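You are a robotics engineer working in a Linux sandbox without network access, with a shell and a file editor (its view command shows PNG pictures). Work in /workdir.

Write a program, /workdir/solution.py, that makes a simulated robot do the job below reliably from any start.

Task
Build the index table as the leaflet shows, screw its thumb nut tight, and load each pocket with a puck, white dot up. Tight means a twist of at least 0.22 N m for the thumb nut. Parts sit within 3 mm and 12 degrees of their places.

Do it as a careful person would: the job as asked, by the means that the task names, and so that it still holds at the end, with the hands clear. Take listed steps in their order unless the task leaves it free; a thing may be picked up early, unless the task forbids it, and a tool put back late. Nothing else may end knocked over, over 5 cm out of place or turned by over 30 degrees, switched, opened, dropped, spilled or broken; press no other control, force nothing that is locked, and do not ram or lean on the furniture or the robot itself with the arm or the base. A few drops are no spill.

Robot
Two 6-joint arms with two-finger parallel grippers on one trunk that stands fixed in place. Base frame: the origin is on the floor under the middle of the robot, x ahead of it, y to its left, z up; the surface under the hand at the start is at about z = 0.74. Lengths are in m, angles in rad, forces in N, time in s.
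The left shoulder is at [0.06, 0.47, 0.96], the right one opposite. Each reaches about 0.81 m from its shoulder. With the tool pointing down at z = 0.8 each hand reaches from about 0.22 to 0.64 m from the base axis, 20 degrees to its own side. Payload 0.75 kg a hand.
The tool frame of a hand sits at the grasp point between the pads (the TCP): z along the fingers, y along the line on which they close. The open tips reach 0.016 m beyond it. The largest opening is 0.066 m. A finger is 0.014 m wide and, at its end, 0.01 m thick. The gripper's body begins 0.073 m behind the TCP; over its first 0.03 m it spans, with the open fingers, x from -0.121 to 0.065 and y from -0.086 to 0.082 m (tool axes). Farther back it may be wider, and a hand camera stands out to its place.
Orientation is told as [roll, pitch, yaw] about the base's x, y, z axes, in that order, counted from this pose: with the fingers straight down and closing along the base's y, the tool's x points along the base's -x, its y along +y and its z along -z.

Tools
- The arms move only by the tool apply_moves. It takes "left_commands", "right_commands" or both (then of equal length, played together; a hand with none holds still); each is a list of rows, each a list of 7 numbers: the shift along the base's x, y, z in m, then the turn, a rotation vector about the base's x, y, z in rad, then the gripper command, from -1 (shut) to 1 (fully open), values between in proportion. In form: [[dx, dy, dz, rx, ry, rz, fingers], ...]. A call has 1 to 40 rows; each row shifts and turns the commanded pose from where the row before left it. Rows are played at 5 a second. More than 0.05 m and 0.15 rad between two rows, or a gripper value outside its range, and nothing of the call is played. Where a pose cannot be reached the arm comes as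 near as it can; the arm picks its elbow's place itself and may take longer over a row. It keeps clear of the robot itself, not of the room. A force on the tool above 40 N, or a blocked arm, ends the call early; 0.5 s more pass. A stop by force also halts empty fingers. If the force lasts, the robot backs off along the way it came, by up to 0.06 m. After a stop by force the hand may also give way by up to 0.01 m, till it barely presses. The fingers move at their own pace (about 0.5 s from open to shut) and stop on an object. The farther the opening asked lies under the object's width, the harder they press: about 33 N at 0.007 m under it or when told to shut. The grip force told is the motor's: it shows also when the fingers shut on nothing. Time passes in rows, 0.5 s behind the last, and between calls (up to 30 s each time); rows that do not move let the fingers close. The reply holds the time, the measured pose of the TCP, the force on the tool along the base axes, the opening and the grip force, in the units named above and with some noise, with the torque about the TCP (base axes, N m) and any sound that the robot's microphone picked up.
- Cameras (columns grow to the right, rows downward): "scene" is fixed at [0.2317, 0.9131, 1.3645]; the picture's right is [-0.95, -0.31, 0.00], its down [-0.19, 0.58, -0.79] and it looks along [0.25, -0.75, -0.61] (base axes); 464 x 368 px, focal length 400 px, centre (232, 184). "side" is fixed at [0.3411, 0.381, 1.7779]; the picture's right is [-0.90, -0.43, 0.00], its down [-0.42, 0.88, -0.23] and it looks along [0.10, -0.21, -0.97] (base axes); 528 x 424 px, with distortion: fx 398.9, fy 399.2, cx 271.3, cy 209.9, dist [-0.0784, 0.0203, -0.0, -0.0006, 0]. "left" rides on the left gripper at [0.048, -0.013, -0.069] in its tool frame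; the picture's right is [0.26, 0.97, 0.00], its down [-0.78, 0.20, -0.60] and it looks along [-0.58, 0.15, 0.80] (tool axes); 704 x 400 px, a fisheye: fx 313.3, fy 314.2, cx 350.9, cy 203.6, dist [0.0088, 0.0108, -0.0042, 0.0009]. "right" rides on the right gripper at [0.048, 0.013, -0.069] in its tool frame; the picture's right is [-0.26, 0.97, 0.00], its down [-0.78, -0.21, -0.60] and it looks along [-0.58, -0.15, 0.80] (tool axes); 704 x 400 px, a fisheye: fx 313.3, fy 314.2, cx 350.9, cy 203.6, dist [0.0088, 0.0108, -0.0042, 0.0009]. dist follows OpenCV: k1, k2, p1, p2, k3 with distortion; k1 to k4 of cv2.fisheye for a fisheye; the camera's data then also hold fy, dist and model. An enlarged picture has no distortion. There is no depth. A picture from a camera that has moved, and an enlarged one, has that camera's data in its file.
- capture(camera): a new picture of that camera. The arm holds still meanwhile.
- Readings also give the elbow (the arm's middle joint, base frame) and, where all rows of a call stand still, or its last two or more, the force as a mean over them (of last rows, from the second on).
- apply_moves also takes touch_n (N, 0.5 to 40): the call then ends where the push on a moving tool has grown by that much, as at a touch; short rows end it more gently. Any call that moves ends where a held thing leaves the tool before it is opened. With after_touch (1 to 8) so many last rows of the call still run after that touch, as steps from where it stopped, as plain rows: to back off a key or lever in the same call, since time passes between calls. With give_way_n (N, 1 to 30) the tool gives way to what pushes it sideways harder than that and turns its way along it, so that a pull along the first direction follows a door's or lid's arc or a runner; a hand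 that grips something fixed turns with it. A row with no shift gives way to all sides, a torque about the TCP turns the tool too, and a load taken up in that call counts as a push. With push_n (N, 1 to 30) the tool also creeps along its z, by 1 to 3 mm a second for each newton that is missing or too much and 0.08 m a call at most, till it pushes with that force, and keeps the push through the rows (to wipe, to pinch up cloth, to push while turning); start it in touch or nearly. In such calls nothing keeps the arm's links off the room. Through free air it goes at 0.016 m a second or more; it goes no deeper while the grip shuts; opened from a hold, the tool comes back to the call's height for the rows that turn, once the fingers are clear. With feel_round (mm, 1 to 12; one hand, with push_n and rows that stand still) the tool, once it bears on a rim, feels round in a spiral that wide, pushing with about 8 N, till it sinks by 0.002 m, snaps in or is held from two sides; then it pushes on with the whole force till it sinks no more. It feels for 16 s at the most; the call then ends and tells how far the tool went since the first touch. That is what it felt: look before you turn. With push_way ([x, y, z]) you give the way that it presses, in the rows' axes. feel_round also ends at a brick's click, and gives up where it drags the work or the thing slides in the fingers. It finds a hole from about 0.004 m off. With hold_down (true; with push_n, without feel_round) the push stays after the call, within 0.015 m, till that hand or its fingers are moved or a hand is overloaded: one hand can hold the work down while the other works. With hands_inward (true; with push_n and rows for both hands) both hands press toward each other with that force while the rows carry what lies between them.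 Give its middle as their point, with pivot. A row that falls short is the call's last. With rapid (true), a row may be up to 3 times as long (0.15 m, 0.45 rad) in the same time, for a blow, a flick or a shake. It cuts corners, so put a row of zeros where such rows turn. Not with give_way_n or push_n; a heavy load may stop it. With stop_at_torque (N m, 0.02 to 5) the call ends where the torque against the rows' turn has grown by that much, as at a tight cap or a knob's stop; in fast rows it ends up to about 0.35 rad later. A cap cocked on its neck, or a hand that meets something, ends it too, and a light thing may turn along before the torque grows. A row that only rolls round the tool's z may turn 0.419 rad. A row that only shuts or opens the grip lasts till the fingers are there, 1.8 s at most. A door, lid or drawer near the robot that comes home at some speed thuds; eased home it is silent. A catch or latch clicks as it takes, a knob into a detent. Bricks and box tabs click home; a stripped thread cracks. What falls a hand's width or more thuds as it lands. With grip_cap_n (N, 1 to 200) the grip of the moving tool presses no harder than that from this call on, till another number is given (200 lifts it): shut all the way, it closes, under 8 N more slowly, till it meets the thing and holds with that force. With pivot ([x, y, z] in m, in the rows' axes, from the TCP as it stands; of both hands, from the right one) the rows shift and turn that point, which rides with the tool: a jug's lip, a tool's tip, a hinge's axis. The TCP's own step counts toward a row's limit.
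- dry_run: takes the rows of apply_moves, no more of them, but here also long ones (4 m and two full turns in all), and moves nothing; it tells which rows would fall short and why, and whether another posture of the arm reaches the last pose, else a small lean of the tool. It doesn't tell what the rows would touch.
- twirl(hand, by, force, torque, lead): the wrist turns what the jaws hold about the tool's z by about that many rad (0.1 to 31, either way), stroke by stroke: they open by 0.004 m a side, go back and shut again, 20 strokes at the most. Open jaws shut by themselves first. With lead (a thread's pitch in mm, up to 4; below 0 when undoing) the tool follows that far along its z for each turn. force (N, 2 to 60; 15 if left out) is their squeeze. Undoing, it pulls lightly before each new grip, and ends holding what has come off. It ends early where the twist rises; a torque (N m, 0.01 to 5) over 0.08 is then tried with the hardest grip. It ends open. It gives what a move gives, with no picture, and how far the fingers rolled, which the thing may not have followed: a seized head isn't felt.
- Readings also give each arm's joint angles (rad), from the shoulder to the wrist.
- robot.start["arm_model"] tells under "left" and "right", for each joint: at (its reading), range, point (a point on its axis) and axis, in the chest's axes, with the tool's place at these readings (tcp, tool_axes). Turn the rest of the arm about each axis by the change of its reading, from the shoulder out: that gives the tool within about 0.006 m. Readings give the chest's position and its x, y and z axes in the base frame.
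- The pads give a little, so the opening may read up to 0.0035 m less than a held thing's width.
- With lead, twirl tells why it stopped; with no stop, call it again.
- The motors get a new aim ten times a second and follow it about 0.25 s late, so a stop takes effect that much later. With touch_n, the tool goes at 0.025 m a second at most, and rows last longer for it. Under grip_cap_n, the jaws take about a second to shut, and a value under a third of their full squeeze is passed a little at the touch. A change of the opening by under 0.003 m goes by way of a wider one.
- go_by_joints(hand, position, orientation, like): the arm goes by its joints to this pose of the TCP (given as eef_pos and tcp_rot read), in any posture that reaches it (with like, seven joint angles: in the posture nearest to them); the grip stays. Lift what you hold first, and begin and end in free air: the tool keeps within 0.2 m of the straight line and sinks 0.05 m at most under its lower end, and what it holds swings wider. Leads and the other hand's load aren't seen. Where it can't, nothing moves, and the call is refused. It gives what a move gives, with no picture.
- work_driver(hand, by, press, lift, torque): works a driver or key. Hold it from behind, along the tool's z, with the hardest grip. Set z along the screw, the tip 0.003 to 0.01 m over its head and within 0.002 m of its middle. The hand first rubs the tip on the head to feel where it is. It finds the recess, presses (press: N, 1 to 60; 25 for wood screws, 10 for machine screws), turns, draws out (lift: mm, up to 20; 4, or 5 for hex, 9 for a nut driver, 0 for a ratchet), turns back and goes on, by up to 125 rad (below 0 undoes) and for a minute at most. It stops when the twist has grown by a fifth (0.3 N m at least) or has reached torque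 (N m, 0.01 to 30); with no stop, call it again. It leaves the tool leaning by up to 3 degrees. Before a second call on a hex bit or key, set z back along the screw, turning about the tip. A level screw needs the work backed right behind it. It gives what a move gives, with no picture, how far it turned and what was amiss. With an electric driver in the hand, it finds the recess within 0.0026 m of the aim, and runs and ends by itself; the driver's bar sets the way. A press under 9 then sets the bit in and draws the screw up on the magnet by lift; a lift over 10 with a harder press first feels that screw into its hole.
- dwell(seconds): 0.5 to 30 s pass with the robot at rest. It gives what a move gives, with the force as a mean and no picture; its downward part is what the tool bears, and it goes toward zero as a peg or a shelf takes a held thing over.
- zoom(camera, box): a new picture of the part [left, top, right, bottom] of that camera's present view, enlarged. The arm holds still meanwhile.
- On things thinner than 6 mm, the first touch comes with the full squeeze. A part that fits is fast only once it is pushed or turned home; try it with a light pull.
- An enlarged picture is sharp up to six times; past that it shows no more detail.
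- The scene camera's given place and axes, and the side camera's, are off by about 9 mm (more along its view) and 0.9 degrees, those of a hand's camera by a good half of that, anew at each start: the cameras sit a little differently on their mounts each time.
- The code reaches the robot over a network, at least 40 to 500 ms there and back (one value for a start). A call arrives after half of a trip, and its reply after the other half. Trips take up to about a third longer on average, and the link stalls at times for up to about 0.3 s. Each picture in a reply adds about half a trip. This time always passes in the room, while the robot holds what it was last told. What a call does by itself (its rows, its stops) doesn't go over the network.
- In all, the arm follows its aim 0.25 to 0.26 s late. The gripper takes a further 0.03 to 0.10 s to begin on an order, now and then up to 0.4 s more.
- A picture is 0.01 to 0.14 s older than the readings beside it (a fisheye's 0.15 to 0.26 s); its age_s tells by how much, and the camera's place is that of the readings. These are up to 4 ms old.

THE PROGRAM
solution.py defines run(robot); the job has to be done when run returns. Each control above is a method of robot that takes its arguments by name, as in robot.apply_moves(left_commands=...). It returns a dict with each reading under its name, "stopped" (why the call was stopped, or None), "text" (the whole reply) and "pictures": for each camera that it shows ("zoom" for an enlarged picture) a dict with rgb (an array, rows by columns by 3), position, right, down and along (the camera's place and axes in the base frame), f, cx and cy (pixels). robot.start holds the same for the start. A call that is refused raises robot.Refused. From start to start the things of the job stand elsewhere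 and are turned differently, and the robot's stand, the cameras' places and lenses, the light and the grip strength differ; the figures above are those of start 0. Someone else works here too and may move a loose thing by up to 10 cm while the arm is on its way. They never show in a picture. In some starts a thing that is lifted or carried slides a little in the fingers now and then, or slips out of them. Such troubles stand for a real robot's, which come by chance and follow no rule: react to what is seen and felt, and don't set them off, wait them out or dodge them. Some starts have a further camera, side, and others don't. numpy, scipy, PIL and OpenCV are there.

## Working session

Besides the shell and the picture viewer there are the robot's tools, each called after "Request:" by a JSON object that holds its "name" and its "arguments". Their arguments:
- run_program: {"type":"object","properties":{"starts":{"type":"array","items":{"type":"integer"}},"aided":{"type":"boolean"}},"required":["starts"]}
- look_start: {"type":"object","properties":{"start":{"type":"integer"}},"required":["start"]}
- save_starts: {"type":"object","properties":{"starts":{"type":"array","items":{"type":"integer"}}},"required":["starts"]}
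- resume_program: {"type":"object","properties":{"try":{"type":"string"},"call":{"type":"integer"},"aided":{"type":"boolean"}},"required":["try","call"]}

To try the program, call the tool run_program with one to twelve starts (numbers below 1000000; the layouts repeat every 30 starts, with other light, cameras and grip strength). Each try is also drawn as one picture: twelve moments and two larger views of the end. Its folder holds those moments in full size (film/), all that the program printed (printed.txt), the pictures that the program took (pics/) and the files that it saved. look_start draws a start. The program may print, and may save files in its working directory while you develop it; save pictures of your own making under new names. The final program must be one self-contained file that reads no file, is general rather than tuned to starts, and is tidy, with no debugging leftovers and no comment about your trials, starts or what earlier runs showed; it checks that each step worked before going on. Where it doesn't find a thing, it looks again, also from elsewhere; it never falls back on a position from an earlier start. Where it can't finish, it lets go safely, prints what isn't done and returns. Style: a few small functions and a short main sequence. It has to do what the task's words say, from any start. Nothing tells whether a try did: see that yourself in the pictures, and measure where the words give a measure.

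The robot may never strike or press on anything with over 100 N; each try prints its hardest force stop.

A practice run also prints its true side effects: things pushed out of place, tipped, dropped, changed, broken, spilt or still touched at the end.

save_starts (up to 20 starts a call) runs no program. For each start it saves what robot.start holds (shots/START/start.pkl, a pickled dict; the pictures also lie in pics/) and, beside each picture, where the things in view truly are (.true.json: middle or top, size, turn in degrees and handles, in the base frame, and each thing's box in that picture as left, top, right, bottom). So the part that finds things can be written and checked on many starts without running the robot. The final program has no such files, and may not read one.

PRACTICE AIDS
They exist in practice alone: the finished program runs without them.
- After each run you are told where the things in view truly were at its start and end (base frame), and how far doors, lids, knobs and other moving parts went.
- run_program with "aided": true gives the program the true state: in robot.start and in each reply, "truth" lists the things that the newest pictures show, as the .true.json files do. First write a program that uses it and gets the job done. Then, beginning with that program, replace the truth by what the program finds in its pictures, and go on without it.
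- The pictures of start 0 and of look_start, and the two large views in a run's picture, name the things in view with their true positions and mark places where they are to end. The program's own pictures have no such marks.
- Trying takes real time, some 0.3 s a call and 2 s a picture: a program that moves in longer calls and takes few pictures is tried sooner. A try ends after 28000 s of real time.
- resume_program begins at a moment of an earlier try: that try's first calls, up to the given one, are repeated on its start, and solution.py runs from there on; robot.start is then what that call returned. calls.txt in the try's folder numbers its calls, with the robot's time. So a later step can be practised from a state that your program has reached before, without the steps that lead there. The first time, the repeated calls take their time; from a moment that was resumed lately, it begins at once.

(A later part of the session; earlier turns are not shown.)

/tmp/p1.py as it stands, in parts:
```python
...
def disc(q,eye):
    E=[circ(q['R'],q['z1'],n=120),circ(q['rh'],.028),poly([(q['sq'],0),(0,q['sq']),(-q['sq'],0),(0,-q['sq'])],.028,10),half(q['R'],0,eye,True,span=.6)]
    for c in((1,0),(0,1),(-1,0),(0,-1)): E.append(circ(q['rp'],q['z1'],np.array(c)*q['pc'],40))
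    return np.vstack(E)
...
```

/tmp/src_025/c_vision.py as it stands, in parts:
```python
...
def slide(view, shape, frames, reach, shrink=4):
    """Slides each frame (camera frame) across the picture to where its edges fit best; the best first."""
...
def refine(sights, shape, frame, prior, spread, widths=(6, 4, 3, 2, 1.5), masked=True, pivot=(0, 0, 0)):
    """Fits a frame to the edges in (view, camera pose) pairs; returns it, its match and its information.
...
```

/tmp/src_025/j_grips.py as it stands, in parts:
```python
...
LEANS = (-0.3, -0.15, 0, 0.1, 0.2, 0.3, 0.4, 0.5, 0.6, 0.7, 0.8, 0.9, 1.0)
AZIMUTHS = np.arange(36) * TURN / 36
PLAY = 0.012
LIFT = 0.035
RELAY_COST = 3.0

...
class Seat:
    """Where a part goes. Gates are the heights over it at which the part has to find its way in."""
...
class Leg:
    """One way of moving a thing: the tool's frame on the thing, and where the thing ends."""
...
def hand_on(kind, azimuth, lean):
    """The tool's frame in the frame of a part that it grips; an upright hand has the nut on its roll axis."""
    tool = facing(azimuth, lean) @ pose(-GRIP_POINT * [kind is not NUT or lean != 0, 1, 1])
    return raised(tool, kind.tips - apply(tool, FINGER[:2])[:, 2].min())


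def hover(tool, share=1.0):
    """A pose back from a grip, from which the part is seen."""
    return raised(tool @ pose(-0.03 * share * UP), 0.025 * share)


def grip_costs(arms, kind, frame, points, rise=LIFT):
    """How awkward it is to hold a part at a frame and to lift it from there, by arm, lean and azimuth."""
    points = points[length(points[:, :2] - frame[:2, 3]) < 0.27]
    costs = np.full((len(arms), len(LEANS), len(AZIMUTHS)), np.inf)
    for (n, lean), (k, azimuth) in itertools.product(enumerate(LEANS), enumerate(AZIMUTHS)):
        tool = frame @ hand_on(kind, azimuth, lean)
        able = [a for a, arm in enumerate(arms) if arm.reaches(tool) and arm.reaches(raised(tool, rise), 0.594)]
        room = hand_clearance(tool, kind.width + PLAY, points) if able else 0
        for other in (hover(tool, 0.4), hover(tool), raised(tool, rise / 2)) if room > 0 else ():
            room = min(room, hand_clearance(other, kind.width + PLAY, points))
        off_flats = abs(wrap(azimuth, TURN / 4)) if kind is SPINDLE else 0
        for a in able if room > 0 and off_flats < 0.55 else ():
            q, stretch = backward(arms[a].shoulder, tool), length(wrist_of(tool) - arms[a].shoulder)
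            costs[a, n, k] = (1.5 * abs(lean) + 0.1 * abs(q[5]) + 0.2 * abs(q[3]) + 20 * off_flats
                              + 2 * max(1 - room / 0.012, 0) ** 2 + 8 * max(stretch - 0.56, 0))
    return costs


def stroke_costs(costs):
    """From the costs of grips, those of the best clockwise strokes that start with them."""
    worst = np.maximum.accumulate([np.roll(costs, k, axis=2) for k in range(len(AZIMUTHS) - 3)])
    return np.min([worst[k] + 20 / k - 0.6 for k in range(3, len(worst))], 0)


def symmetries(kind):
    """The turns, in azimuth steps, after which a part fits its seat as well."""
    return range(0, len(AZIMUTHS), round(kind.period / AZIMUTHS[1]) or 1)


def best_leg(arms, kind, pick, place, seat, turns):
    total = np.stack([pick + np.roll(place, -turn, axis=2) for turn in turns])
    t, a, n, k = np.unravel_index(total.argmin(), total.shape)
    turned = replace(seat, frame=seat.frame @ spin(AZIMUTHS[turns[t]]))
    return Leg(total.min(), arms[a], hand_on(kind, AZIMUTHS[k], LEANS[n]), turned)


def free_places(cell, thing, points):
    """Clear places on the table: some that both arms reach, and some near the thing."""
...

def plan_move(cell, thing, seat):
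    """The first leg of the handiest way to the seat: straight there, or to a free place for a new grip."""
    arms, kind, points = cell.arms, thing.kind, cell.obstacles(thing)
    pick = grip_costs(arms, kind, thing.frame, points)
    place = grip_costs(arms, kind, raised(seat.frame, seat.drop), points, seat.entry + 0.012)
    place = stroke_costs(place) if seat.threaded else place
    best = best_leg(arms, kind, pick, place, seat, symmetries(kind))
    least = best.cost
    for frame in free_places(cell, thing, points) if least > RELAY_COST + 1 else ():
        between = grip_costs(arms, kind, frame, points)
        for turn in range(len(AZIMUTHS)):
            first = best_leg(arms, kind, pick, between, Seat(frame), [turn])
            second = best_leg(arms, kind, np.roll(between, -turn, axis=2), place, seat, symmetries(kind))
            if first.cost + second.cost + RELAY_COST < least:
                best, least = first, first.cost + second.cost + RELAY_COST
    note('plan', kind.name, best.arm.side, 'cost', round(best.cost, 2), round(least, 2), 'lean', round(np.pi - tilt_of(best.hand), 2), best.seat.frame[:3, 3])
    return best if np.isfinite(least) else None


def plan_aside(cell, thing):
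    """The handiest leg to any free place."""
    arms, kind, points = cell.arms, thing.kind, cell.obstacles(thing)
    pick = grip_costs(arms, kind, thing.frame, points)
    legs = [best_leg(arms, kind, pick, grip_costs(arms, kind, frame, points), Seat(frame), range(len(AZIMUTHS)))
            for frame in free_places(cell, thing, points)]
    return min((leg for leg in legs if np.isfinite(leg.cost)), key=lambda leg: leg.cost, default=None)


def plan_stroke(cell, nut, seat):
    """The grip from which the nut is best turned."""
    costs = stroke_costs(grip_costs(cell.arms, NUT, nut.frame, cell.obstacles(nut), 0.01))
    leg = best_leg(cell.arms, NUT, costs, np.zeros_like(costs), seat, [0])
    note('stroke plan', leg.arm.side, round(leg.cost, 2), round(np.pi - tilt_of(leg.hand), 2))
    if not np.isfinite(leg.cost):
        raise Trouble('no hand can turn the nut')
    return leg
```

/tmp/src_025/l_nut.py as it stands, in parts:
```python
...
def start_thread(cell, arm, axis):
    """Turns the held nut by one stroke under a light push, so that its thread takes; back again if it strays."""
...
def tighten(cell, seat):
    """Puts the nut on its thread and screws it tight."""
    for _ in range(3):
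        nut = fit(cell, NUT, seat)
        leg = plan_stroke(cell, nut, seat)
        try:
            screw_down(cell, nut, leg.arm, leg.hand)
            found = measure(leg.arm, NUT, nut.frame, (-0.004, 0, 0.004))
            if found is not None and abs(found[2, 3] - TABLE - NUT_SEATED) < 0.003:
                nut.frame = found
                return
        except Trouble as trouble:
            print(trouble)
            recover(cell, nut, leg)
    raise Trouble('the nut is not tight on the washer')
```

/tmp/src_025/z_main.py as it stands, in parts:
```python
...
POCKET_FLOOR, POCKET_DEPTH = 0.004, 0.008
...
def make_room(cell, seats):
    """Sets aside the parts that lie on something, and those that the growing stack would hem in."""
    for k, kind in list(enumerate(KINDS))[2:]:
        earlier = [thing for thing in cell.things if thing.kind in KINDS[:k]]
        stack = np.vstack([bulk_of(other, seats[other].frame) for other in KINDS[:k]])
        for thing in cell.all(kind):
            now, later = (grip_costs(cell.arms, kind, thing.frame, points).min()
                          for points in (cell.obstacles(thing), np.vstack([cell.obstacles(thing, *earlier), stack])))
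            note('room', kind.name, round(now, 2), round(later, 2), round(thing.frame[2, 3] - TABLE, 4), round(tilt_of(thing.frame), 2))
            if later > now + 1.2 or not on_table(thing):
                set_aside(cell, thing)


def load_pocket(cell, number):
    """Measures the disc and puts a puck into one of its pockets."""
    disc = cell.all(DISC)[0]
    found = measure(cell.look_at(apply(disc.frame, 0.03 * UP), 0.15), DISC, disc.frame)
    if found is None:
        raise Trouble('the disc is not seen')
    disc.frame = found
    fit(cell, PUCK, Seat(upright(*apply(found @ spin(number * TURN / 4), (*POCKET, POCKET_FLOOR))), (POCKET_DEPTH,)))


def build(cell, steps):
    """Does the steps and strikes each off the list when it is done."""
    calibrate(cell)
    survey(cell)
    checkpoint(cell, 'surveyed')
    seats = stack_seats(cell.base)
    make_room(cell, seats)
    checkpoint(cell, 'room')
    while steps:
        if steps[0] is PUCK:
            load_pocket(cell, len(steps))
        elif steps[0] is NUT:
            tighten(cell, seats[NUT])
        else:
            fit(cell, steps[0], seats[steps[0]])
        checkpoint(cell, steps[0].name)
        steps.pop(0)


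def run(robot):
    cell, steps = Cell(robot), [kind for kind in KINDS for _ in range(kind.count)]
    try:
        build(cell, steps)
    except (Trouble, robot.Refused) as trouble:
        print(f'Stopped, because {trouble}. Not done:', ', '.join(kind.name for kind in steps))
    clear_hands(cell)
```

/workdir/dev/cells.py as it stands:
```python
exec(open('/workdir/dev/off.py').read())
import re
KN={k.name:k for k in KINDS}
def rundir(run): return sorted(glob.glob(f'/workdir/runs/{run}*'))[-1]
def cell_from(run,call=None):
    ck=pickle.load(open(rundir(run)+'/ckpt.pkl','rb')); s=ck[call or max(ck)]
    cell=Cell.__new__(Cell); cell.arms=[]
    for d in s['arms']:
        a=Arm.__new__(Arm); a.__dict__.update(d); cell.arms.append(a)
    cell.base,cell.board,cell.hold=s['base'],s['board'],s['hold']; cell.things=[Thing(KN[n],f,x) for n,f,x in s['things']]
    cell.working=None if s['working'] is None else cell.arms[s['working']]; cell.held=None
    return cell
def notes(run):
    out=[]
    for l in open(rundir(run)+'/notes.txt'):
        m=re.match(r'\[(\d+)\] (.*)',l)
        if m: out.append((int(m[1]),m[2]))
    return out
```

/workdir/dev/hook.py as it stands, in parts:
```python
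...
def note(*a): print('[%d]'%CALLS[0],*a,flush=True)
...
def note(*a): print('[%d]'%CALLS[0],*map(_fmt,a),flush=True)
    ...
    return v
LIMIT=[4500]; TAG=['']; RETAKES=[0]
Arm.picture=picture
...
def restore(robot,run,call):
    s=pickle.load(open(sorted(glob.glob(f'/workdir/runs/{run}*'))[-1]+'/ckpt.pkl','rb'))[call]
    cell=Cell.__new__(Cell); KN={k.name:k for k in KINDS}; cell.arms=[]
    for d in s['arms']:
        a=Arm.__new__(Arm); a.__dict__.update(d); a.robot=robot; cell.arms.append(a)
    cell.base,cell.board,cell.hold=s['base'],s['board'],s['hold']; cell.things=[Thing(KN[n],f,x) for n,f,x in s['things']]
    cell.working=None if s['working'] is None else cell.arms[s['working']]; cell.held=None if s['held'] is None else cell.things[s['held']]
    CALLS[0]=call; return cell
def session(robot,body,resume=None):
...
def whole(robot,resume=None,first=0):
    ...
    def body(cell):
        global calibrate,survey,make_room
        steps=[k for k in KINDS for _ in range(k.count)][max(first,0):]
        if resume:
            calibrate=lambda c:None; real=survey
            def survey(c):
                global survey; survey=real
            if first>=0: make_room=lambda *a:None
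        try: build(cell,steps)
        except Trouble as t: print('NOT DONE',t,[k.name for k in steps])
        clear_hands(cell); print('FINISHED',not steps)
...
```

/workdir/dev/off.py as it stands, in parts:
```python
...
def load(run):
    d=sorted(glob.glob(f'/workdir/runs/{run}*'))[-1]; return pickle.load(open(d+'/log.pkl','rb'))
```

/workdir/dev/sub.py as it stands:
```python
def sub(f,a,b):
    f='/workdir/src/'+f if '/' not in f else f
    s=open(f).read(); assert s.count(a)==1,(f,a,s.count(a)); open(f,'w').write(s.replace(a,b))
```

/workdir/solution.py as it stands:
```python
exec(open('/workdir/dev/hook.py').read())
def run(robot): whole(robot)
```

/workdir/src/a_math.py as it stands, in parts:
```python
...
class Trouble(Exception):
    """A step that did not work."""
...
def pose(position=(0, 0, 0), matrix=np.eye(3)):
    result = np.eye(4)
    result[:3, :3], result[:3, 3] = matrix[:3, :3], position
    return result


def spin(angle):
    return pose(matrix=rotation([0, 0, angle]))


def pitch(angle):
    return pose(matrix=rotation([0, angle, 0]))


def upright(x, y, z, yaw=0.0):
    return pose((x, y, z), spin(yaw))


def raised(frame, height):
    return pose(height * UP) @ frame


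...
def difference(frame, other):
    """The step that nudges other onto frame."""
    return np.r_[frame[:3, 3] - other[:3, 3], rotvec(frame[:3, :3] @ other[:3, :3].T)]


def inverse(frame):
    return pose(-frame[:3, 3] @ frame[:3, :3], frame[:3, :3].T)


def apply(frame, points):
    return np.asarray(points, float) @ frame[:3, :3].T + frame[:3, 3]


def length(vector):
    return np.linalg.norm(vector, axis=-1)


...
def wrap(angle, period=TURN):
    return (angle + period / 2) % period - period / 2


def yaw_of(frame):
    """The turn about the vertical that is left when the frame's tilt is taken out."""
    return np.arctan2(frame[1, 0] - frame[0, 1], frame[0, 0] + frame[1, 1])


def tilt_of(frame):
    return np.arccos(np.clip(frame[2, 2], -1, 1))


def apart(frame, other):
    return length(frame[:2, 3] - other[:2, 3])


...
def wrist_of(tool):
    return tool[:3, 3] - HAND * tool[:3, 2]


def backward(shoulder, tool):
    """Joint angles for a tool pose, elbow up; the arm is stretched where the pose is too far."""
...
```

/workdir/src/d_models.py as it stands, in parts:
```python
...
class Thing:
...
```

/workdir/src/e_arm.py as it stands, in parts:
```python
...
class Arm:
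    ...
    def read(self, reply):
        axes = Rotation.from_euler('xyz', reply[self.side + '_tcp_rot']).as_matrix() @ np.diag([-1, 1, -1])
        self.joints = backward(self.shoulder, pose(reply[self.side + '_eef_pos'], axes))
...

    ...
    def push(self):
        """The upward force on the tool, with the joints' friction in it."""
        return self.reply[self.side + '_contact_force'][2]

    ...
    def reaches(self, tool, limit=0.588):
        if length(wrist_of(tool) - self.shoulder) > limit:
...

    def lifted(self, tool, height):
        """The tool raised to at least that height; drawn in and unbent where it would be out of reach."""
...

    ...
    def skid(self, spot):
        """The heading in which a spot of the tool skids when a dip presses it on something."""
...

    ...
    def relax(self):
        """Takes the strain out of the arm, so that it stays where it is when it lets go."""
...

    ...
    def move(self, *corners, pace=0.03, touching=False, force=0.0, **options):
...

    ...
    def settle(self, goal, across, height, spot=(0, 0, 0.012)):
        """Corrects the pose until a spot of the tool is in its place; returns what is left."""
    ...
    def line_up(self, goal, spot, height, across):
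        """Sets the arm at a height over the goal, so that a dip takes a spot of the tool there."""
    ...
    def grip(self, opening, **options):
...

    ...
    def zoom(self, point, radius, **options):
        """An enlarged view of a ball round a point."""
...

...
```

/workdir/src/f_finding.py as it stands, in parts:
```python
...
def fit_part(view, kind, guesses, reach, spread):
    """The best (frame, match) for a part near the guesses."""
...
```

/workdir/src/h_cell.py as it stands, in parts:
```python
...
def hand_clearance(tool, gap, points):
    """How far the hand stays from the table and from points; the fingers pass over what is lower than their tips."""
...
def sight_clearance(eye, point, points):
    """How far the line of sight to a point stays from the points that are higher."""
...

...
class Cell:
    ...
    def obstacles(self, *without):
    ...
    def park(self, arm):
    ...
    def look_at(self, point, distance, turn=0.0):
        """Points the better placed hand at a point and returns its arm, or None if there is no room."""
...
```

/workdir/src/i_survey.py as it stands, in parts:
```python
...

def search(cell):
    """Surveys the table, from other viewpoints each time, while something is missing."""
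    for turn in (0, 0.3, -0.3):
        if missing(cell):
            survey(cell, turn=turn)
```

```bash
cd /workdir; cat > /tmp/e2.py <<'EOF'
exec(open('/workdir/dev/sub.py').read())
s=open('/workdir/src/j_grips.py').read()
a=s.index('def grip_costs'); b=s.index('def stroke_costs')
s=s[:a]+'''def awkwardness(cell, arm, kind, tool, top, points, rise):
    """The cost of holding a part, whose top is given, from a tool pose and of lifting it; infinite if it cannot be done."""
    if not (arm.reaches(tool) and arm.reaches(raised(tool, rise), 0.594)):
        return np.inf
    room = 1
    for other in (tool, hover(tool, 0.4), hover(tool), raised(tool, rise / 2)):
        room = min(room, hand_clearance(other, kind.width + PLAY, points))
        if room <= 0:
            return np.inf
    others = points[(points[:, 2] > top[2]) & (length(points[:, :2] - top[:2]) > 0.012)]
    sight = min(sight_clearance((other @ arm.mount)[:3, 3], top, others) for other in (raised(tool, 0.01), hover(tool)))
    mishaps = sum(who is arm and apart(tool, where) < 0.03 and length(difference(tool, where)[3:]) < 0.5
                  for who, where in cell.mishaps)
    q, stretch = backward(arm.shoulder, tool), length(wrist_of(tool) - arm.shoulder)
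    return (1.5 * (np.pi - tilt_of(tool)) + 0.1 * abs(q[5]) + 0.2 * abs(q[3]) + 8 * max(stretch - 0.56, 0)
            + 2 * max(1 - room / 0.012, 0) ** 2 + 2 * max(1 - sight / 0.015, 0) + 1.5 * mishaps)


def grip_costs(cell, kind, frame, points, rise=LIFT):
    """How awkward it is to hold a part at a frame and to lift it from there, by arm, lean and azimuth."""
    frame = raised(frame, max(TABLE - frame[2, 3], 0))
    points, top = points[length(points[:, :2] - frame[:2, 3]) < 0.27], apply(frame, kind.height * UP)
    costs = np.full((len(cell.arms), len(LEANS), len(AZIMUTHS)), np.inf)
    for (n, lean), (k, azimuth) in itertools.product(enumerate(LEANS), enumerate(AZIMUTHS)):
        off_flats = abs(wrap(azimuth, TURN / 4)) if kind is SPINDLE else 0
        if off_flats < 0.55:
            tool = frame @ hand_on(kind, azimuth, lean)
            costs[:, n, k] = [awkwardness(cell, arm, kind, tool, top, points, rise) + 20 * off_flats for arm in cell.arms]
    return costs


'''+s[b:]
a=s.index('def plan_move')
s=s[:a]+'''def plan_move(cell, thing, seat):
    """The first leg of the handiest way to the seat: straight there, or to a free place for a new grip."""
    arms, kind, points = cell.arms, thing.kind, cell.obstacles(thing)
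    pick = grip_costs(cell, kind, thing.frame, points)
    place = grip_costs(cell, kind, raised(seat.frame, seat.drop), points, seat.entry + 0.012)
    place = (stroke_costs(place) if seat.threaded else place) + 4 * np.square(LEANS)[:, None] * (kind is not SPINDLE)
    best = best_leg(arms, kind, pick, place, seat, symmetries(kind))
    least, relay = best.cost, RELAY_COST * (2 if kind is SPINDLE else 1)
    for frame in free_places(cell, thing, points) if least > relay + place.min() else ():
        between = grip_costs(cell, kind, frame, points)
        for turn in range(len(AZIMUTHS)):
            first = best_leg(arms, kind, pick, between, Seat(frame), [turn])
            second = best_leg(arms, kind, np.roll(between, -turn, axis=2), place, seat, symmetries(kind))
            if first.cost + second.cost + relay < least:
                best, least = first, first.cost + second.cost + relay
    note('plan', kind.name, best.arm.side, 'cost', round(best.cost, 2), round(least, 2), 'lean', round(np.pi - tilt_of(best.hand), 2), best.seat.frame[:3, 3])
    return best if np.isfinite(least) else None


def cheapest(legs):
    return min((leg for leg in legs if np.isfinite(leg.cost)), key=lambda leg: leg.cost, default=None)


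def plan_aside(cell, thing):
    """The handiest leg to any free place."""
    kind, points = thing.kind, cell.obstacles(thing)
    pick = grip_costs(cell, kind, thing.frame, points)
    return cheapest(best_leg(cell.arms, kind, pick, grip_costs(cell, kind, frame, points), Seat(frame), range(len(AZIMUTHS)))
                    for frame in free_places(cell, thing, points))


def plan_rest(cell, arm):
    """The handiest leg that takes the held thing, as it is held, to a free place; the spindle to its socket."""
    kind, points, hand = cell.held.kind, cell.obstacles(cell.held), inverse(cell.hold)
    seats = [Seat(frame) for frame in free_places(cell, cell.held, points)]
    seats += [Seat(raised(cell.board, SOCKET_FLOOR), (0.02,))] * (kind is SPINDLE)
    seats = [replace(seat, frame=seat.frame @ spin(yaw)) for seat in seats for yaw in AZIMUTHS]
    return cheapest(Leg(awkwardness(cell, arm, kind, seat.frame @ hand, apply(seat.frame, kind.height * UP), points, LIFT)
                        - len(seat.gates), arm, hand, seat) for seat in seats)


def plan_stroke(cell, nut, seat):
    """The grip from which the nut is best turned."""
    costs = stroke_costs(grip_costs(cell, NUT, nut.frame, cell.obstacles(nut), 0.01))
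    leg = best_leg(cell.arms, NUT, costs, np.zeros_like(costs), seat, [0])
    note('stroke plan', leg.arm.side, round(leg.cost, 2), round(np.pi - tilt_of(leg.hand), 2))
    if not np.isfinite(leg.cost):
        raise Trouble('no hand can turn the nut')
    return leg
'''
s=s.replace('RELAY_COST = 3.0','RELAY_COST = 1.8')
open('/workdir/src/j_grips.py','w').write(s)
EOF
python3 /tmp/e2.py
cat > src/k_handling.py <<'EOF'


# ---------------------------------------------------------------- picking and placing

# Offsets, along and across the way that a pressed part skids, that are tried where it does not find its way in.
RETRY_OFFSETS = np.array([(-0.5, 0), (-0.5, 0), (-1.3, 1.4), (-1.3, -1.4), (1.2, 0), (-2.6, 0)]) / 1000
FIRM_PUSH = 5.5


def zoom_on(arm, kind, frame, margin=0.014):
    return arm.zoom(apply(frame, kind.height / 2 * UP), max(kind.radius, kind.height / 2) + margin)


def measure(arm, kind, frame, heights=(0,)):
    """The frame of a part that should be near the given one, or None."""
    view = zoom_on(arm, kind, frame)
    guesses = [raised(frame, z) @ spin(yaw) for z in heights for yaw in ((-0.1, 0, 0.1) if kind.period else (0,))]
    found, match = fit_part(view, kind, guesses, 0.015, [0.01, 0.01, 0.004, 0.04, 0.04, 0.2])
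    note('measure', kind.name, round(match, 2), difference(found, frame) * 1e3)
    return found if match > FAIR_MATCH - 0.07 else None


def look_for(cell, kind, frame, heights=(0,)):
    """Goes to measure a part from above, from a second side too if need be."""
    for turn in (0, 0.8):
        arm = cell.look_at(apply(frame, (np.mean(heights) + kind.height / 2) * UP), 0.095 + 0.75 * kind.radius, turn)
        found = measure(arm, kind, frame, heights) if arm else None
        if found is not None:
            return found
    return None


def holding(arm, kind):
    return arm.opening == 0 and abs(arm.gap - kind.width) < 0.0045


def fit_held(view, camera, kind, prior, scope):
    """Fits of a held part near the prior; between the fingers it can slide and swing but not move across."""
    pivot, yaws = (kind.tips + 0.004) * UP, (-0.07, 0, 0.07) if kind.period and kind is not SPINDLE else (0,)
    guesses = [pose(pivot + scope * z * UP) @ pitch(scope * tilt) @ pose(-pivot) @ prior @ spin(scope * yaw)
               for z in (-0.006, -0.003, 0, 0.003) for tilt in (-0.2, -0.1, 0, 0.1, 0.2) for yaw in yaws]
    slid = slide(view, kind.shape, [inverse(camera) @ guess for guess in guesses], 0.008 * scope)[:3]
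    spread = [0.004 * scope, 0.0004, 0.004 * scope, 0.015, 0.15 * scope, 0.2 if len(yaws) > 1 else 0.002]
    return [refine([(view, camera)], kind.shape, start, prior, spread, (10, 6, 4, 3, 2, 1.5), pivot=pivot)
            for start in [prior] + [camera @ frame for frame in slid]]


def measure_held(cell, arm):
    """Measures how the held thing sits in the hand; tells whether it was seen."""
    kind, hold = cell.held.kind, cell.hold
    if not holding(arm, kind):
        raise Trouble(f'the {kind.name} is not in the hand')
    view = zoom_on(arm, kind, arm.tool() @ hold)
    level = pose(hold[:3, 3] * [1, 0, 1], pitch(np.arctan2(hold[0, 2], hold[2, 2])))
    camera, yaw = inverse(level) @ arm.mount, yaw_of(inverse(level) @ hold)
    prior = spin(yaw - wrap(yaw, kind.period) if kind is SPINDLE and arm.gap < kind.width else yaw)
    fits = fit_held(view, camera, kind, prior, 1)
    if max(fit[1] for fit in fits) < FAIR_MATCH:
        fits += fit_held(view, camera, kind, prior, 2.5)
    frame, match, _ = max(fits, key=lambda fit: fit[1])
    note('held', kind.name, [round(fit[1], 2) for fit in fits], difference(frame, prior) * 1e3, 'gap', arm.gap)
    if match > 0.45:
        cell.hold = level @ frame
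    return match > 0.45


def approach(cell, arm, thing, hand):
    """Hovers over a thing and measures it; tells whether it stands as was thought."""
    cell.use(arm)
    cell.go(arm, hover(thing.frame @ hand))
    arm.grip(thing.kind.width + PLAY)
    found = measure(arm, thing.kind, thing.frame, (-0.004, 0, 0.004))
    if found is None:
        raise Trouble(f'the {thing.kind.name} is no longer where it was')
    shift, thing.frame = difference(found, thing.frame), found
    if tilt_of(found) < 0.025:
        thing.frame = upright(*found[:3, 3], yaw_of(found))
    return length(shift[:3]) < 0.007 and length(shift[3:]) < 0.12


def descend(arm, kind, tool):
    """Takes the open fingers down round a part."""
    arm.move(hover(tool, 0.4), pace=0.015)
    arm.settle(hover(tool, 0.4), 0.0015, 0.003)
    arm.move(tool, pace=0.006)
    error = arm.settle(tool, 0.001, 0.0009)
    note('pick', kind.name, error * 1e3)
    if length(error[:3]) > 0.004:
        raise Trouble(f'the hand does not get down to the {kind.name}')


def close_on(arm, kind):
    arm.grip(0)
    if not holding(arm, kind):
        raise Trouble(f'the {kind.name} was not gripped')


def withdraw(arm, kind):
    """Opens the fingers and takes them back to where the part is seen."""
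    arm.grip(kind.width + PLAY)
    tool = raised(arm.tool(), 0.02)
    arm.move(tool, arm.lifted(hover(tool, 0.7), 0), pace=0.01, touching=True)


def pick_up(cell, arm, thing, hand):
    descend(arm, thing.kind, thing.frame @ hand)
    close_on(arm, thing.kind)
    cell.held, cell.hold, thing.fitted = thing, inverse(arm.tool()) @ thing.frame, False
    arm.move(raised(arm.tool(), LIFT), pace=0.01, touching=True)
    measure_held(cell, arm)


def aligned(frame, kind, like):
    """The frame, turned by one of the part's symmetries to be most like another."""
    turn = yaw_of(inverse(frame) @ like)
    return frame @ spin(turn - wrap(turn, kind.period) if kind.period else turn)


def height_over(cell, arm, frame):
    return (arm.tool() @ cell.hold)[2, 3] - frame[2, 3]


def check_hold(cell, arm, goal, rise):
    """Makes sure that the thing, as it now sits in the hand, can still be lowered to the goal from a height."""
    tool = goal @ inverse(cell.hold)
    if not arm.reaches(raised(tool, rise), 0.602) or hand_clearance(tool, arm.gap, cell.obstacles(cell.held)) < -0.004:
        raise Trouble(f'the {cell.held.kind.name} has turned in the hand')


def enter(cell, arm, gate, depth):
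    """Dips the held thing into a gate and rubs it round where it is held up; tells whether it got that deep."""
    for overshoot in (0.0065, 0.0095, 0.0125, 0.0155):
        before = height_over(cell, arm, gate)
        arm.dip(before + overshoot, overshoot > 0.007)
        height, push = height_over(cell, arm, gate), arm.push()
        note('  dip', overshoot, difference(arm.tool() @ cell.hold, gate) * 1e3, arm.reply[arm.side + '_contact_force'])
        if height > -depth and (push > FIRM_PUSH - 2 or before - height < 0.0008 and height < 0.0015):
            arm.rub()
            note('  rub', difference(arm.tool() @ cell.hold, gate) * 1e3, arm.reply[arm.side + '_contact_force'])
        if height_over(cell, arm, gate) < -depth:
            return True
        if min(push, arm.push()) > FIRM_PUSH:
            break
    return False


def pass_gate(cell, arm, gate, seat):
    """Takes the held thing through a gate on its way to a seat, lifting it and aiming anew where it is held up."""
    kind, way = cell.held.kind, gate[2, 3] - seat[2, 3]
    for offset in RETRY_OFFSETS:
        goal = pose(apply(spin(arm.skid(cell.hold[:3, 3])), (*offset, 0))) @ gate
        arm.move(raised(goal, 0.005) @ inverse(cell.hold), pace=0.006, touching=height_over(cell, arm, gate) < 0.003)
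        if not measure_held(cell, arm):
            raise Trouble(f'the {kind.name} is not seen in the hand')
        check_hold(cell, arm, seat, way + 0.005)
        arm.line_up(goal @ inverse(cell.hold), cell.hold[:3, 3], 0.005, 0.001 if kind in (CROSS, SLEEVE, DISC) and gate[2, 3] > TABLE + 0.12 else 0.0005)
        if enter(cell, arm, gate, min(0.004, way - 0.0015)):
            return
    raise Trouble(f'the {kind.name} does not go in')


def sink(cell, arm, goal):
    """Lowers the held thing until it bears on its seat, rubbing it round where it is held up."""
    for force in (1.5, 3, 4.5):
        arm.move(goal @ inverse(cell.hold), pace=0.006, touching=True, force=force)
        note('  sink', force, difference(arm.tool() @ cell.hold, goal) * 1e3, arm.reply[arm.side + '_contact_force'])
        if force > 1.5 and height_over(cell, arm, goal) > 0.0012:
            arm.rub()
        if height_over(cell, arm, goal) < 0.0012 or force > 1.5 and arm.push() > 1.6 * FIRM_PUSH:
            break
    height = height_over(cell, arm, goal)
    arm.relax()
    if height > 0.0012:
        measure_held(cell, arm)
        if height_over(cell, arm, goal) > 0.003:
            raise Trouble(f'the {cell.held.kind.name} does not go down')


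def lower(cell, arm, leg):
    """Carries the held thing over its seat and lowers it; returns the seat's frame as the thing is turned."""
    kind, seat = cell.held.kind, leg.seat
    goal = aligned(seat.frame, kind, seat.frame @ leg.hand @ cell.hold)
    end = raised(goal, seat.drop)
    check_hold(cell, arm, end, seat.entry + 0.012)
    cell.go(arm, raised(goal, seat.entry + 0.012) @ inverse(cell.hold))
    for gate in seat.gates:
        pass_gate(cell, arm, raised(goal, gate), end)
    if not seat.gates:
        measure_held(cell, arm)
    sink(cell, arm, end)
    return goal


def put_down(cell, arm, leg):
    """Seats the held thing, lets go and measures where it is."""
    thing = cell.held
    goal = lower(cell, arm, leg)
    if leg.seat.threaded:
        start_thread(cell, arm, goal)
    thing.frame, cell.held = goal, None
    withdraw(arm, thing.kind)
    found = measure(arm, thing.kind, goal, (0, 0.004, 0.008))
    if found is None:
        raise Trouble(f'the {thing.kind.name} is not seen where it was put')
    thing.frame = found


def sits(thing, seat):
    error = difference(thing.frame, aligned(seat.frame, thing.kind, thing.frame))
    travel = (NUT_ON_THREAD - NUT_SEATED) * seat.threaded
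    return (length(error[:2]) < 0.004 and -0.004 - travel < error[2] < 0.0028
            and length(error[3:5]) < 0.08 and abs(error[5]) < 0.17)


def on_table(thing):
    return thing.frame[2, 3] < TABLE + 0.007 and tilt_of(thing.frame) < 0.1


def lay_down(cell, arm):
    """Puts what the hand still holds on a free place; tells whether it is known to stand there."""
    for _ in range(3):
        leg = plan_rest(cell, arm) if cell.held and arm.gap > 0.004 else None
        if leg:
            try:
                put_down(cell, arm, leg)
                return True
            except Trouble as trouble:
                print(trouble)
                cell.mishaps.append((arm, leg.seat.frame @ leg.hand))
    return False


def recover(cell, thing, leg):
    """After a mishap: lays down what the hand still holds, or else frees the hand and looks for the thing."""
    arm, kind, seat = leg.arm, thing.kind, leg.seat
    cell.mishaps.append((arm, (seat.frame if cell.held else thing.frame) @ leg.hand))
    if lay_down(cell, arm):
        return
    last = arm.tool() @ cell.hold if cell.held else thing.frame
    cell.held = None
    cell.things.remove(thing)
    if cell.working is arm:
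        arm.grip(min(max(arm.gap, kind.width) + PLAY, OPEN))
        arm.move(arm.lifted(raised(arm.tool(), 0.02), TABLE + 0.1), pace=0.015, touching=True)
    heights = np.arange(-0.005 * seat.threaded, seat.entry + 0.005, 0.005)
    found = look_for(cell, kind, seat.frame, heights) if apart(last, seat.frame) < 0.03 else None
    if found is None:
        survey(cell, last[:3, 3])
    else:
        cell.things.append(Thing(kind, found))


def move_thing(cell, thing, leg):
    """Tries one leg. Afterwards the hand is empty, and the thing's frame is where it was last seen."""
    try:
        if approach(cell, leg.arm, thing, leg.hand):
            pick_up(cell, leg.arm, thing, leg.hand)
            put_down(cell, leg.arm, leg)
    except Trouble as trouble:
        print(trouble)
        recover(cell, thing, leg)


def set_aside(cell, thing):
    """Moves a thing to a free place, if a hand can; tells whether it has left its place."""
    start = thing.frame
    for _ in range(3):
        leg = plan_aside(cell, thing)
        if leg is None:
            break
        move_thing(cell, thing, leg)
        if thing not in cell.things or apart(thing.frame, start) > 0.03:
            return True
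    return False


def look_again(cell, thing):
    found = look_for(cell, thing.kind, thing.frame, (-0.004, 0, 0.004))
    if found is None:
        cell.things.remove(thing)
    else:
        thing.frame = found


def unblock(cell, thing):
    """Where no hand gets at a thing: sets a loose neighbour aside, or else measures the thing again."""
    near = [other for other in cell.things if other is not thing and not other.fitted
            and other.kind is not SPINDLE and apart(other.frame, thing.frame) < other.kind.radius + 0.08]
    if not any(set_aside(cell, other) for other in sorted(near, key=lambda other: apart(other.frame, thing.frame))):
        look_again(cell, thing)


def find(cell, kind, seat):
    """The loose part of a kind that is nearest to its seat."""
    if not cell.all(kind, False):
        search(cell)
    if not cell.all(kind, False):
        raise Trouble(f'no {kind.name} was found')
    return min(cell.all(kind, False), key=lambda thing: apart(thing.frame, seat.frame))


def fit(cell, kind, seat):
    """Brings a part of a kind to its seat, by way of the table where it needs a new grip, and returns it."""
    cell.mishaps = []
    for _ in range(10):
        thing = find(cell, kind, seat)
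        if length(thing.frame[:3, 3] - seat.frame[:3, 3]) < 0.015 and not sits(thing, seat):
            look_again(cell, thing)
        if thing not in cell.things:
            continue
        if sits(thing, seat):
            if not seat.threaded:
                thing.frame, thing.fitted = upright(*seat.frame[:3, 3], yaw_of(thing.frame)), True
            return thing
        leg = plan_move(cell, thing, seat)
        if leg is None:
            unblock(cell, thing)
        else:
            move_thing(cell, thing, leg)
    raise Trouble(f'the {kind.name} is not fitted')


def clear_hands(cell):
    """Lays down what is held, opens both hands and takes them away from the work."""
    for arm in sorted(cell.arms, key=lambda arm: arm is not cell.working):
        try:
            lay_down(cell, arm)
            cell.held = None
            arm.grip(min(arm.gap + PLAY, OPEN))
            cell.park(arm)
        except Trouble as trouble:
            print(trouble)
EOF
cat > /tmp/e3.py <<'EOF'
exec(open('/workdir/dev/sub.py').read())
sub('z_main.py','grip_costs(cell.arms, kind,','grip_costs(cell, kind,')
sub('z_main.py','''    found = measure(cell.look_at(apply(disc.frame, 0.03 * UP), 0.15), DISC, disc.frame)
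    if found is None:
        raise Trouble('the disc is not seen')
    disc.frame = found
    fit(cell, PUCK, Seat(upright(*apply(found @ spin(number * TURN / 4), (*POCKET, POCKET_FLOOR))), (POCKET_DEPTH,)))
''','''    found = look_for(cell, DISC, disc.frame)
    if found is None:
        raise Trouble('the disc is not seen')
    disc.frame = upright(*found[:2, 3], disc.frame[2, 3], yaw_of(found))
    fit(cell, PUCK, Seat(pose(apply(disc.frame @ spin(number * TURN / 4), (*POCKET, POCKET_FLOOR))), (POCKET_DEPTH,)))
''')
sub('z_main.py','''    survey(cell)
''','''    search(cell)
''')
sub('z_main.py','except (Trouble, robot.Refused) as trouble:','except Exception as trouble:')
sub('l_nut.py','''            found = measure(leg.arm, NUT, nut.frame, (-0.004, 0, 0.004))
            if found is not None and abs(found[2, 3] - TABLE - NUT_SEATED) < 0.003:
                nut.frame = found
                return
''','''            found = look_for(cell, NUT, nut.frame, (-0.004, 0, 0.004))
            if found is not None and abs(found[2, 3] - TABLE - NUT_SEATED) < 0.003:
                nut.frame, nut.fitted = raised(seat.frame, NUT_SEATED - NUT_ON_THREAD), True
                return
''')
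sub('/workdir/dev/hook.py','LIMIT=[4500]','LIMIT=[7000]')
sub('/workdir/dev/hook.py','''        global calibrate,survey,make_room''','''        global calibrate,search,make_room''')
sub('/workdir/dev/hook.py','''real=survey
            def survey(c):
                global survey; survey=real''','''real=search
            def search(c):
                global search; search=real''')
sub('/workdir/dev/hook.py',"    CALLS[0]=call; return cell","    cell.mishaps=[]; CALLS[0]=call; return cell")
sub('/workdir/dev/cells.py',"cell.held=None\n","cell.held=None; cell.mishaps=[]\n")
EOF
python3 /tmp/e3.py; python3 dev/build.py /tmp/sol.py; python3 -m pyflakes /tmp/sol.py 2>&1 | head
```

```text
1820 lines
python3.13: No module named pyflakes
```

```bash
cd /workdir; cat > /tmp/e4.py <<'EOF'
exec(open('/workdir/dev/sub.py').read())
sub('k_handling.py','''def pass_gate(cell, arm, gate, seat):
    """Takes the held thing through a gate on its way to a seat, lifting it and aiming anew where it is held up."""
    kind, way = cell.held.kind, gate[2, 3] - seat[2, 3]
''','''def pass_gate(cell, arm, gate, end, depth, across):
    """Takes the held thing that deep through a gate, lifting it and aiming anew where it is held up."""
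    kind = cell.held.kind
''')
sub('k_handling.py','''        check_hold(cell, arm, seat, way + 0.005)
        arm.line_up(goal @ inverse(cell.hold), cell.hold[:3, 3], 0.005, 0.001 if kind in (CROSS, SLEEVE, DISC) and gate[2, 3] > TABLE + 0.12 else 0.0005)
        if enter(cell, arm, gate, min(0.004, way - 0.0015)):
''','''        check_hold(cell, arm, end, gate[2, 3] - end[2, 3])
        arm.line_up(goal @ inverse(cell.hold), cell.hold[:3, 3], 0.005, across)
        if enter(cell, arm, gate, depth):
''')
sub('k_handling.py','''        pass_gate(cell, arm, raised(goal, gate), end)
''','''        depth = min(0.004, gate - seat.drop - 0.0015 * (1 + seat.threaded))
        pass_gate(cell, arm, raised(goal, gate), end, depth, 0.0005 if gate == seat.gates[-1] else 0.001)
''')
sub('k_handling.py','''    tool = goal @ inverse(cell.hold)
    if not arm.reaches(raised(tool, rise), 0.602)''','''    tool = raised(goal, 0.002) @ inverse(cell.hold)
    if not arm.reaches(raised(tool, rise), 0.602)''')
sub('j_grips.py','''    return cheapest(Leg(awkwardness(cell, arm, kind, seat.frame @ hand, apply(seat.frame, kind.height * UP), points, LIFT)
                        - len(seat.gates), arm, hand, seat) for seat in seats)
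''','''    costs = [awkwardness(cell, arm, kind, raised(seat.frame, 0.002) @ hand, apply(seat.frame, kind.height * UP), points, LIFT)
             for seat in seats]
    return cheapest(Leg(cost - len(seat.gates), arm, hand, seat) for cost, seat in zip(costs, seats))
''')
EOF
python3 /tmp/e4.py; ls dev shots | tr '\n' ' '; ls shots/8/pics; python3 - <<'EOF'
import json,glob
for f in sorted(glob.glob('/workdir/shots/14/pics/*.true.json'))[:4]:
    d=json.load(open(f)); print(f)
    for t in (d if isinstance(d,list) else d.get('things',d)): print('  ',t)
    
EOF
```

```text
dev: __pycache__ build.py cells.py ex.py geo.py hook.py last.sh layouts.pkl mont.py off.py old.py pfit.py plantest.py show.py sub.py tomo.py  shots: 0 1 10 11 12 13 14 15 16 17 18 19 2 3 4 5 6 7 8 9 000_left.json
000_left.png
000_left.true.json
000_right.json
000_right.png
000_right.true.json
000_scene.json
000_scene.png
000_scene.true.json
000_side.json
000_side.png
000_side.true.json
/workdir/shots/14/pics/000_left.true.json
   {'name': 'ball bearing', 'centre': [0.408, 0.183, 0.745], 'size': [0.035, 0.035, 0.011], 'yaw': -149.0, 'tilt': 0, 'foot_top_z': [0.74, 0.751], 'box': [325, 111, 352, 137]}
   {'name': 'spindle', 'centre': [0.631, -0.06, 0.803], 'size': [0.021, 0.02, 0.111], 'yaw': -93.0, 'tilt': 0, 'foot_top_z': [0.748, 0.859]}
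   {'name': 'geneva cross', 'centre': [0.466, -0.042, 0.751], 'size': [0.07, 0.07, 0.022], 'yaw': -90.0, 'tilt': 0, 'foot_top_z': [0.74, 0.762], 'box': [160, 104, 206, 140]}
   {'name': 'drive crank', 'centre': [0.658, -0.155, 0.753], 'size': [0.068, 0.051, 0.027], 'yaw': -74.0, 'tilt': 0, 'foot_top_z': [0.74, 0.767]}
   {'name': 'spacer sleeve', 'centre': [0.503, 0.091, 0.748], 'size': [0.028, 0.028, 0.016], 'yaw': -15.0, 'tilt': 0, 'foot_top_z': [0.74, 0.756], 'box': [252, 160, 273, 182]}
   {'name': 'index disc', 'centre': [0.547, 0.477, 0.754], 'size': [0.167, 0.167, 0.028], 'yaw': -62.0, 'tilt': 0, 'foot_top_z': [0.74, 0.768], 'box': [481, 200, 526, 271]}
   {'name': 'clamp washer', 'centre': [0.581, -0.081, 0.748], 'size': [0.034, 0.034, 0.008], 'yaw': -35.0, 'tilt': 16, 'foot_top_z': [0.738, 0.758]}
   {'name': 'work puck', 'centre': [0.362, 0.471, 0.749], 'size': [0.038, 0.037, 0.019], 'yaw': 178.0, 'tilt': 0, 'foot_top_z': [0.74, 0.759], 'box': [519, 136, 546, 166]}
   {'name': 'work puck', 'centre': [0.352, 0.406, 0.749], 'size': [0.038, 0.037, 0.019], 'yaw': -8.0, 'tilt': 0, 'foot_top_z': [0.74, 0.759], 'box': [488, 116, 518, 148]}
   {'name': 'work puck', 'centre': [0.627, 0.22, 0.749], 'size': [0.038, 0.037, 0.019], 'yaw': -73.0, 'tilt': 0, 'foot_top_z': [0.74, 0.759], 'box': [320, 237, 343, 259]}
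   {'name': 'work puck', 'centre': [0.325, 0.194, 0.749], 'size': [0.038, 0.037, 0.019], 'yaw': -89.0, 'tilt': 0, 'foot_top_z': [0.74, 0.759], 'box': [347, 51, 380, 84]}
   {'name': 'thumb nut', 'centre': [0.328, 0.128, 0.75], 'size': [0.036, 0.036, 0.02], 'yaw': 61.0, 'tilt': 0, 'foot_top_z': [0.74, 0.76], 'box': [292, 42, 325, 74]}
   {'name': 'peg board', 'centre': [0.635, 0.008, 0.754], 'size': [0.2, 0.07, 0.028], 'yaw': -93.0, 'tilt': 0, 'foot_top_z': [0.74, 0.768], 'box': [201, 207, 271, 253]}
/workdir/shots/14/pics/000_right.true.json
   {'name': 'ball bearing', 'centre': [0.408, 0.183, 0.745], 'size': [0.035, 0.035, 0.011], 'yaw': -149.0, 'tilt': 0, 'foot_top_z': [0.74, 0.751], 'box': [610, 63, 644, 104]}
   {'name': 'spindle', 'centre': [0.631, -0.06, 0.803], 'size': [0.021, 0.02, 0.111], 'yaw': -93.0, 'tilt': 0, 'foot_top_z': [0.748, 0.859], 'box': [447, 274, 481, 341]}
   {'name': 'geneva cross', 'centre': [0.466, -0.042, 0.751], 'size': [0.07, 0.07, 0.022], 'yaw': -90.0, 'tilt': 0, 'foot_top_z': [0.74, 0.762], 'box': [425, 129, 474, 192]}
   {'name': 'drive crank', 'centre': [0.658, -0.155, 0.753], 'size': [0.068, 0.051, 0.027], 'yaw': -74.0, 'tilt': 0, 'foot_top_z': [0.74, 0.767], 'box': [372, 276, 417, 306]}
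   {'name': 'spacer sleeve', 'centre': [0.503, 0.091, 0.748], 'size': [0.028, 0.028, 0.016], 'yaw': -15.0, 'tilt': 0, 'foot_top_z': [0.74, 0.756]}
   {'name': 'index disc', 'centre': [0.547, 0.477, 0.754], 'size': [0.167, 0.167, 0.028], 'yaw': -62.0, 'tilt': 0, 'foot_top_z': [0.74, 0.768], 'box': [693, 127, 714, 172]}
   {'name': 'clamp washer', 'centre': [0.581, -0.081, 0.748], 'size': [0.034, 0.034, 0.008], 'yaw': -35.0, 'tilt': 16, 'foot_top_z': [0.738, 0.758], 'box': [424, 235, 451, 261]}
   {'name': 'work puck', 'centre': [0.362, 0.471, 0.749], 'size': [0.038, 0.037, 0.019], 'yaw': 178.0, 'tilt': 0, 'foot_top_z': [0.74, 0.759]}
   {'name': 'work puck', 'centre': [0.352, 0.406, 0.749], 'size': [0.038, 0.037, 0.019], 'yaw': -8.0, 'tilt': 0, 'foot_top_z': [0.74, 0.759]}
   {'name': 'work puck', 'centre': [0.627, 0.22, 0.749], 'size': [0.038, 0.037, 0.019], 'yaw': -73.0, 'tilt': 0, 'foot_top_z': [0.74, 0.759]}
   {'name': 'work puck', 'centre': [0.325, 0.194, 0.749], 'size': [0.038, 0.037, 0.019], 'yaw': -89.0, 'tilt': 0, 'foot_top_z': [0.74, 0.759], 'box': [607, -20, 663, 44]}
   {'name': 'thumb nut', 'centre': [0.328, 0.128, 0.75], 'size': [0.036, 0.036, 0.02], 'yaw': 61.0, 'tilt': 0, 'foot_top_z': [0.74, 0.76], 'box': [569, -11, 619, 44]}
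   {'name': 'peg board', 'centre': [0.635, 0.008, 0.754], 'size': [0.2, 0.07, 0.028], 'yaw': -93.0, 'tilt': 0, 'foot_top_z': [0.74, 0.768], 'box': [431, 238, 521, 288]}
/workdir/shots/14/pics/000_scene.true.json
   {'name': 'ball bearing', 'centre': [0.408, 0.183, 0.745], 'size': [0.035, 0.035, 0.011], 'yaw': -149.0, 'tilt': 0, 'foot_top_z': [0.74, 0.751], 'box': [233, 210, 247, 222]}
   {'name': 'spindle', 'centre': [0.631, -0.06, 0.803], 'size': [0.021, 0.02, 0.111], 'yaw': -93.0, 'tilt': 0, 'foot_top_z': [0.748, 0.859], 'box': [209, 112, 216, 140]}
   {'name': 'geneva cross', 'centre': [0.466, -0.042, 0.751], 'size': [0.07, 0.07, 0.022], 'yaw': -90.0, 'tilt': 0, 'foot_top_z': [0.74, 0.762], 'box': [246, 155, 269, 171]}
   {'name': 'drive crank', 'centre': [0.658, -0.155, 0.753], 'size': [0.068, 0.051, 0.027], 'yaw': -74.0, 'tilt': 0, 'foot_top_z': [0.74, 0.767], 'box': [215, 121, 228, 135]}
   {'name': 'spacer sleeve', 'centre': [0.503, 0.091, 0.748], 'size': [0.028, 0.028, 0.016], 'yaw': -15.0, 'tilt': 0, 'foot_top_z': [0.74, 0.756], 'box': [220, 178, 230, 188]}
   {'name': 'index disc', 'centre': [0.547, 0.477, 0.754], 'size': [0.167, 0.167, 0.028], 'yaw': -62.0, 'tilt': 0, 'foot_top_z': [0.74, 0.768], 'box': [81, 247, 160, 313]}
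   {'name': 'clamp washer', 'centre': [0.581, -0.081, 0.748], 'size': [0.034, 0.034, 0.008], 'yaw': -35.0, 'tilt': 16, 'foot_top_z': [0.738, 0.758], 'box': [224, 140, 235, 149]}
   {'name': 'work puck', 'centre': [0.362, 0.471, 0.749], 'size': [0.038, 0.037, 0.019], 'yaw': 178.0, 'tilt': 0, 'foot_top_z': [0.74, 0.759], 'box': [184, 299, 204, 321]}
   {'name': 'work puck', 'centre': [0.352, 0.406, 0.749], 'size': [0.038, 0.037, 0.019], 'yaw': -8.0, 'tilt': 0, 'foot_top_z': [0.74, 0.759], 'box': [205, 279, 223, 298]}
   {'name': 'work puck', 'centre': [0.627, 0.22, 0.749], 'size': [0.038, 0.037, 0.019], 'yaw': -73.0, 'tilt': 0, 'foot_top_z': [0.74, 0.759], 'box': [154, 189, 168, 203]}
   {'name': 'work puck', 'centre': [0.325, 0.194, 0.749], 'size': [0.038, 0.037, 0.019], 'yaw': -89.0, 'tilt': 0, 'foot_top_z': [0.74, 0.759], 'box': [260, 221, 275, 237]}
   {'name': 'thumb nut', 'centre': [0.328, 0.128, 0.75], 'size': [0.036, 0.036, 0.02], 'yaw': 61.0, 'tilt': 0, 'foot_top_z': [0.74, 0.76], 'box': [270, 204, 284, 217]}
   {'name': 'peg board', 'centre': [0.635, 0.008, 0.754], 'size': [0.2, 0.07, 0.028], 'yaw': -93.0, 'tilt': 0, 'foot_top_z': [0.74, 0.768], 'box': [171, 137, 225, 178]}
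/workdir/shots/14/pics/000_side.true.json
   {'name': 'ball bearing', 'centre': [0.408, 0.183, 0.745], 'size': [0.035, 0.035, 0.011], 'yaw': -149.0, 'tilt': 0, 'foot_top_z': [0.74, 0.751], 'box': [253, 188, 266, 202]}
   {'name': 'spindle', 'centre': [0.631, -0.06, 0.803], 'size': [0.021, 0.02, 0.111], 'yaw': -93.0, 'tilt': 0, 'foot_top_z': [0.748, 0.859], 'box': [329, 299, 340, 308]}
   {'name': 'geneva cross', 'centre': [0.466, -0.042, 0.751], 'size': [0.07, 0.07, 0.022], 'yaw': -90.0, 'tilt': 0, 'foot_top_z': [0.74, 0.762], 'box': [254, 271, 282, 300]}
   {'name': 'drive crank', 'centre': [0.658, -0.155, 0.753], 'size': [0.068, 0.051, 0.027], 'yaw': -74.0, 'tilt': 0, 'foot_top_z': [0.74, 0.767], 'box': [325, 328, 347, 356]}
   {'name': 'spacer sleeve', 'centre': [0.503, 0.091, 0.748], 'size': [0.028, 0.028, 0.016], 'yaw': -15.0, 'tilt': 0, 'foot_top_z': [0.74, 0.756], 'box': [285, 230, 297, 241]}
   {'name': 'index disc', 'centre': [0.547, 0.477, 0.754], 'size': [0.167, 0.167, 0.028], 'yaw': -62.0, 'tilt': 0, 'foot_top_z': [0.74, 0.768], 'box': [297, 68, 360, 128]}
   {'name': 'clamp washer', 'centre': [0.581, -0.081, 0.748], 'size': [0.034, 0.034, 0.008], 'yaw': -35.0, 'tilt': 16, 'foot_top_z': [0.738, 0.758], 'box': [303, 301, 317, 315]}
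   {'name': 'work puck', 'centre': [0.362, 0.471, 0.749], 'size': [0.038, 0.037, 0.019], 'yaw': 178.0, 'tilt': 0, 'foot_top_z': [0.74, 0.759], 'box': [253, 81, 267, 97]}
   {'name': 'work puck', 'centre': [0.352, 0.406, 0.749], 'size': [0.038, 0.037, 0.019], 'yaw': -8.0, 'tilt': 0, 'foot_top_z': [0.74, 0.759], 'box': [245, 102, 260, 119]}
   {'name': 'work puck', 'centre': [0.627, 0.22, 0.749], 'size': [0.038, 0.037, 0.019], 'yaw': -73.0, 'tilt': 0, 'foot_top_z': [0.74, 0.759], 'box': [337, 186, 353, 202]}
   {'name': 'work puck', 'centre': [0.325, 0.194, 0.749], 'size': [0.038, 0.037, 0.019], 'yaw': -89.0, 'tilt': 0, 'foot_top_z': [0.74, 0.759], 'box': [222, 178, 236, 193]}
   {'name': 'thumb nut', 'centre': [0.328, 0.128, 0.75], 'size': [0.036, 0.036, 0.02], 'yaw': 61.0, 'tilt': 0, 'foot_top_z': [0.74, 0.76], 'box': [218, 203, 233, 218]}
   {'name': 'peg board', 'centre': [0.635, 0.008, 0.754], 'size': [0.2, 0.07, 0.028], 'yaw': -93.0, 'tilt': 0, 'foot_top_z': [0.74, 0.768], 'box': [316, 235, 357, 318]}
```

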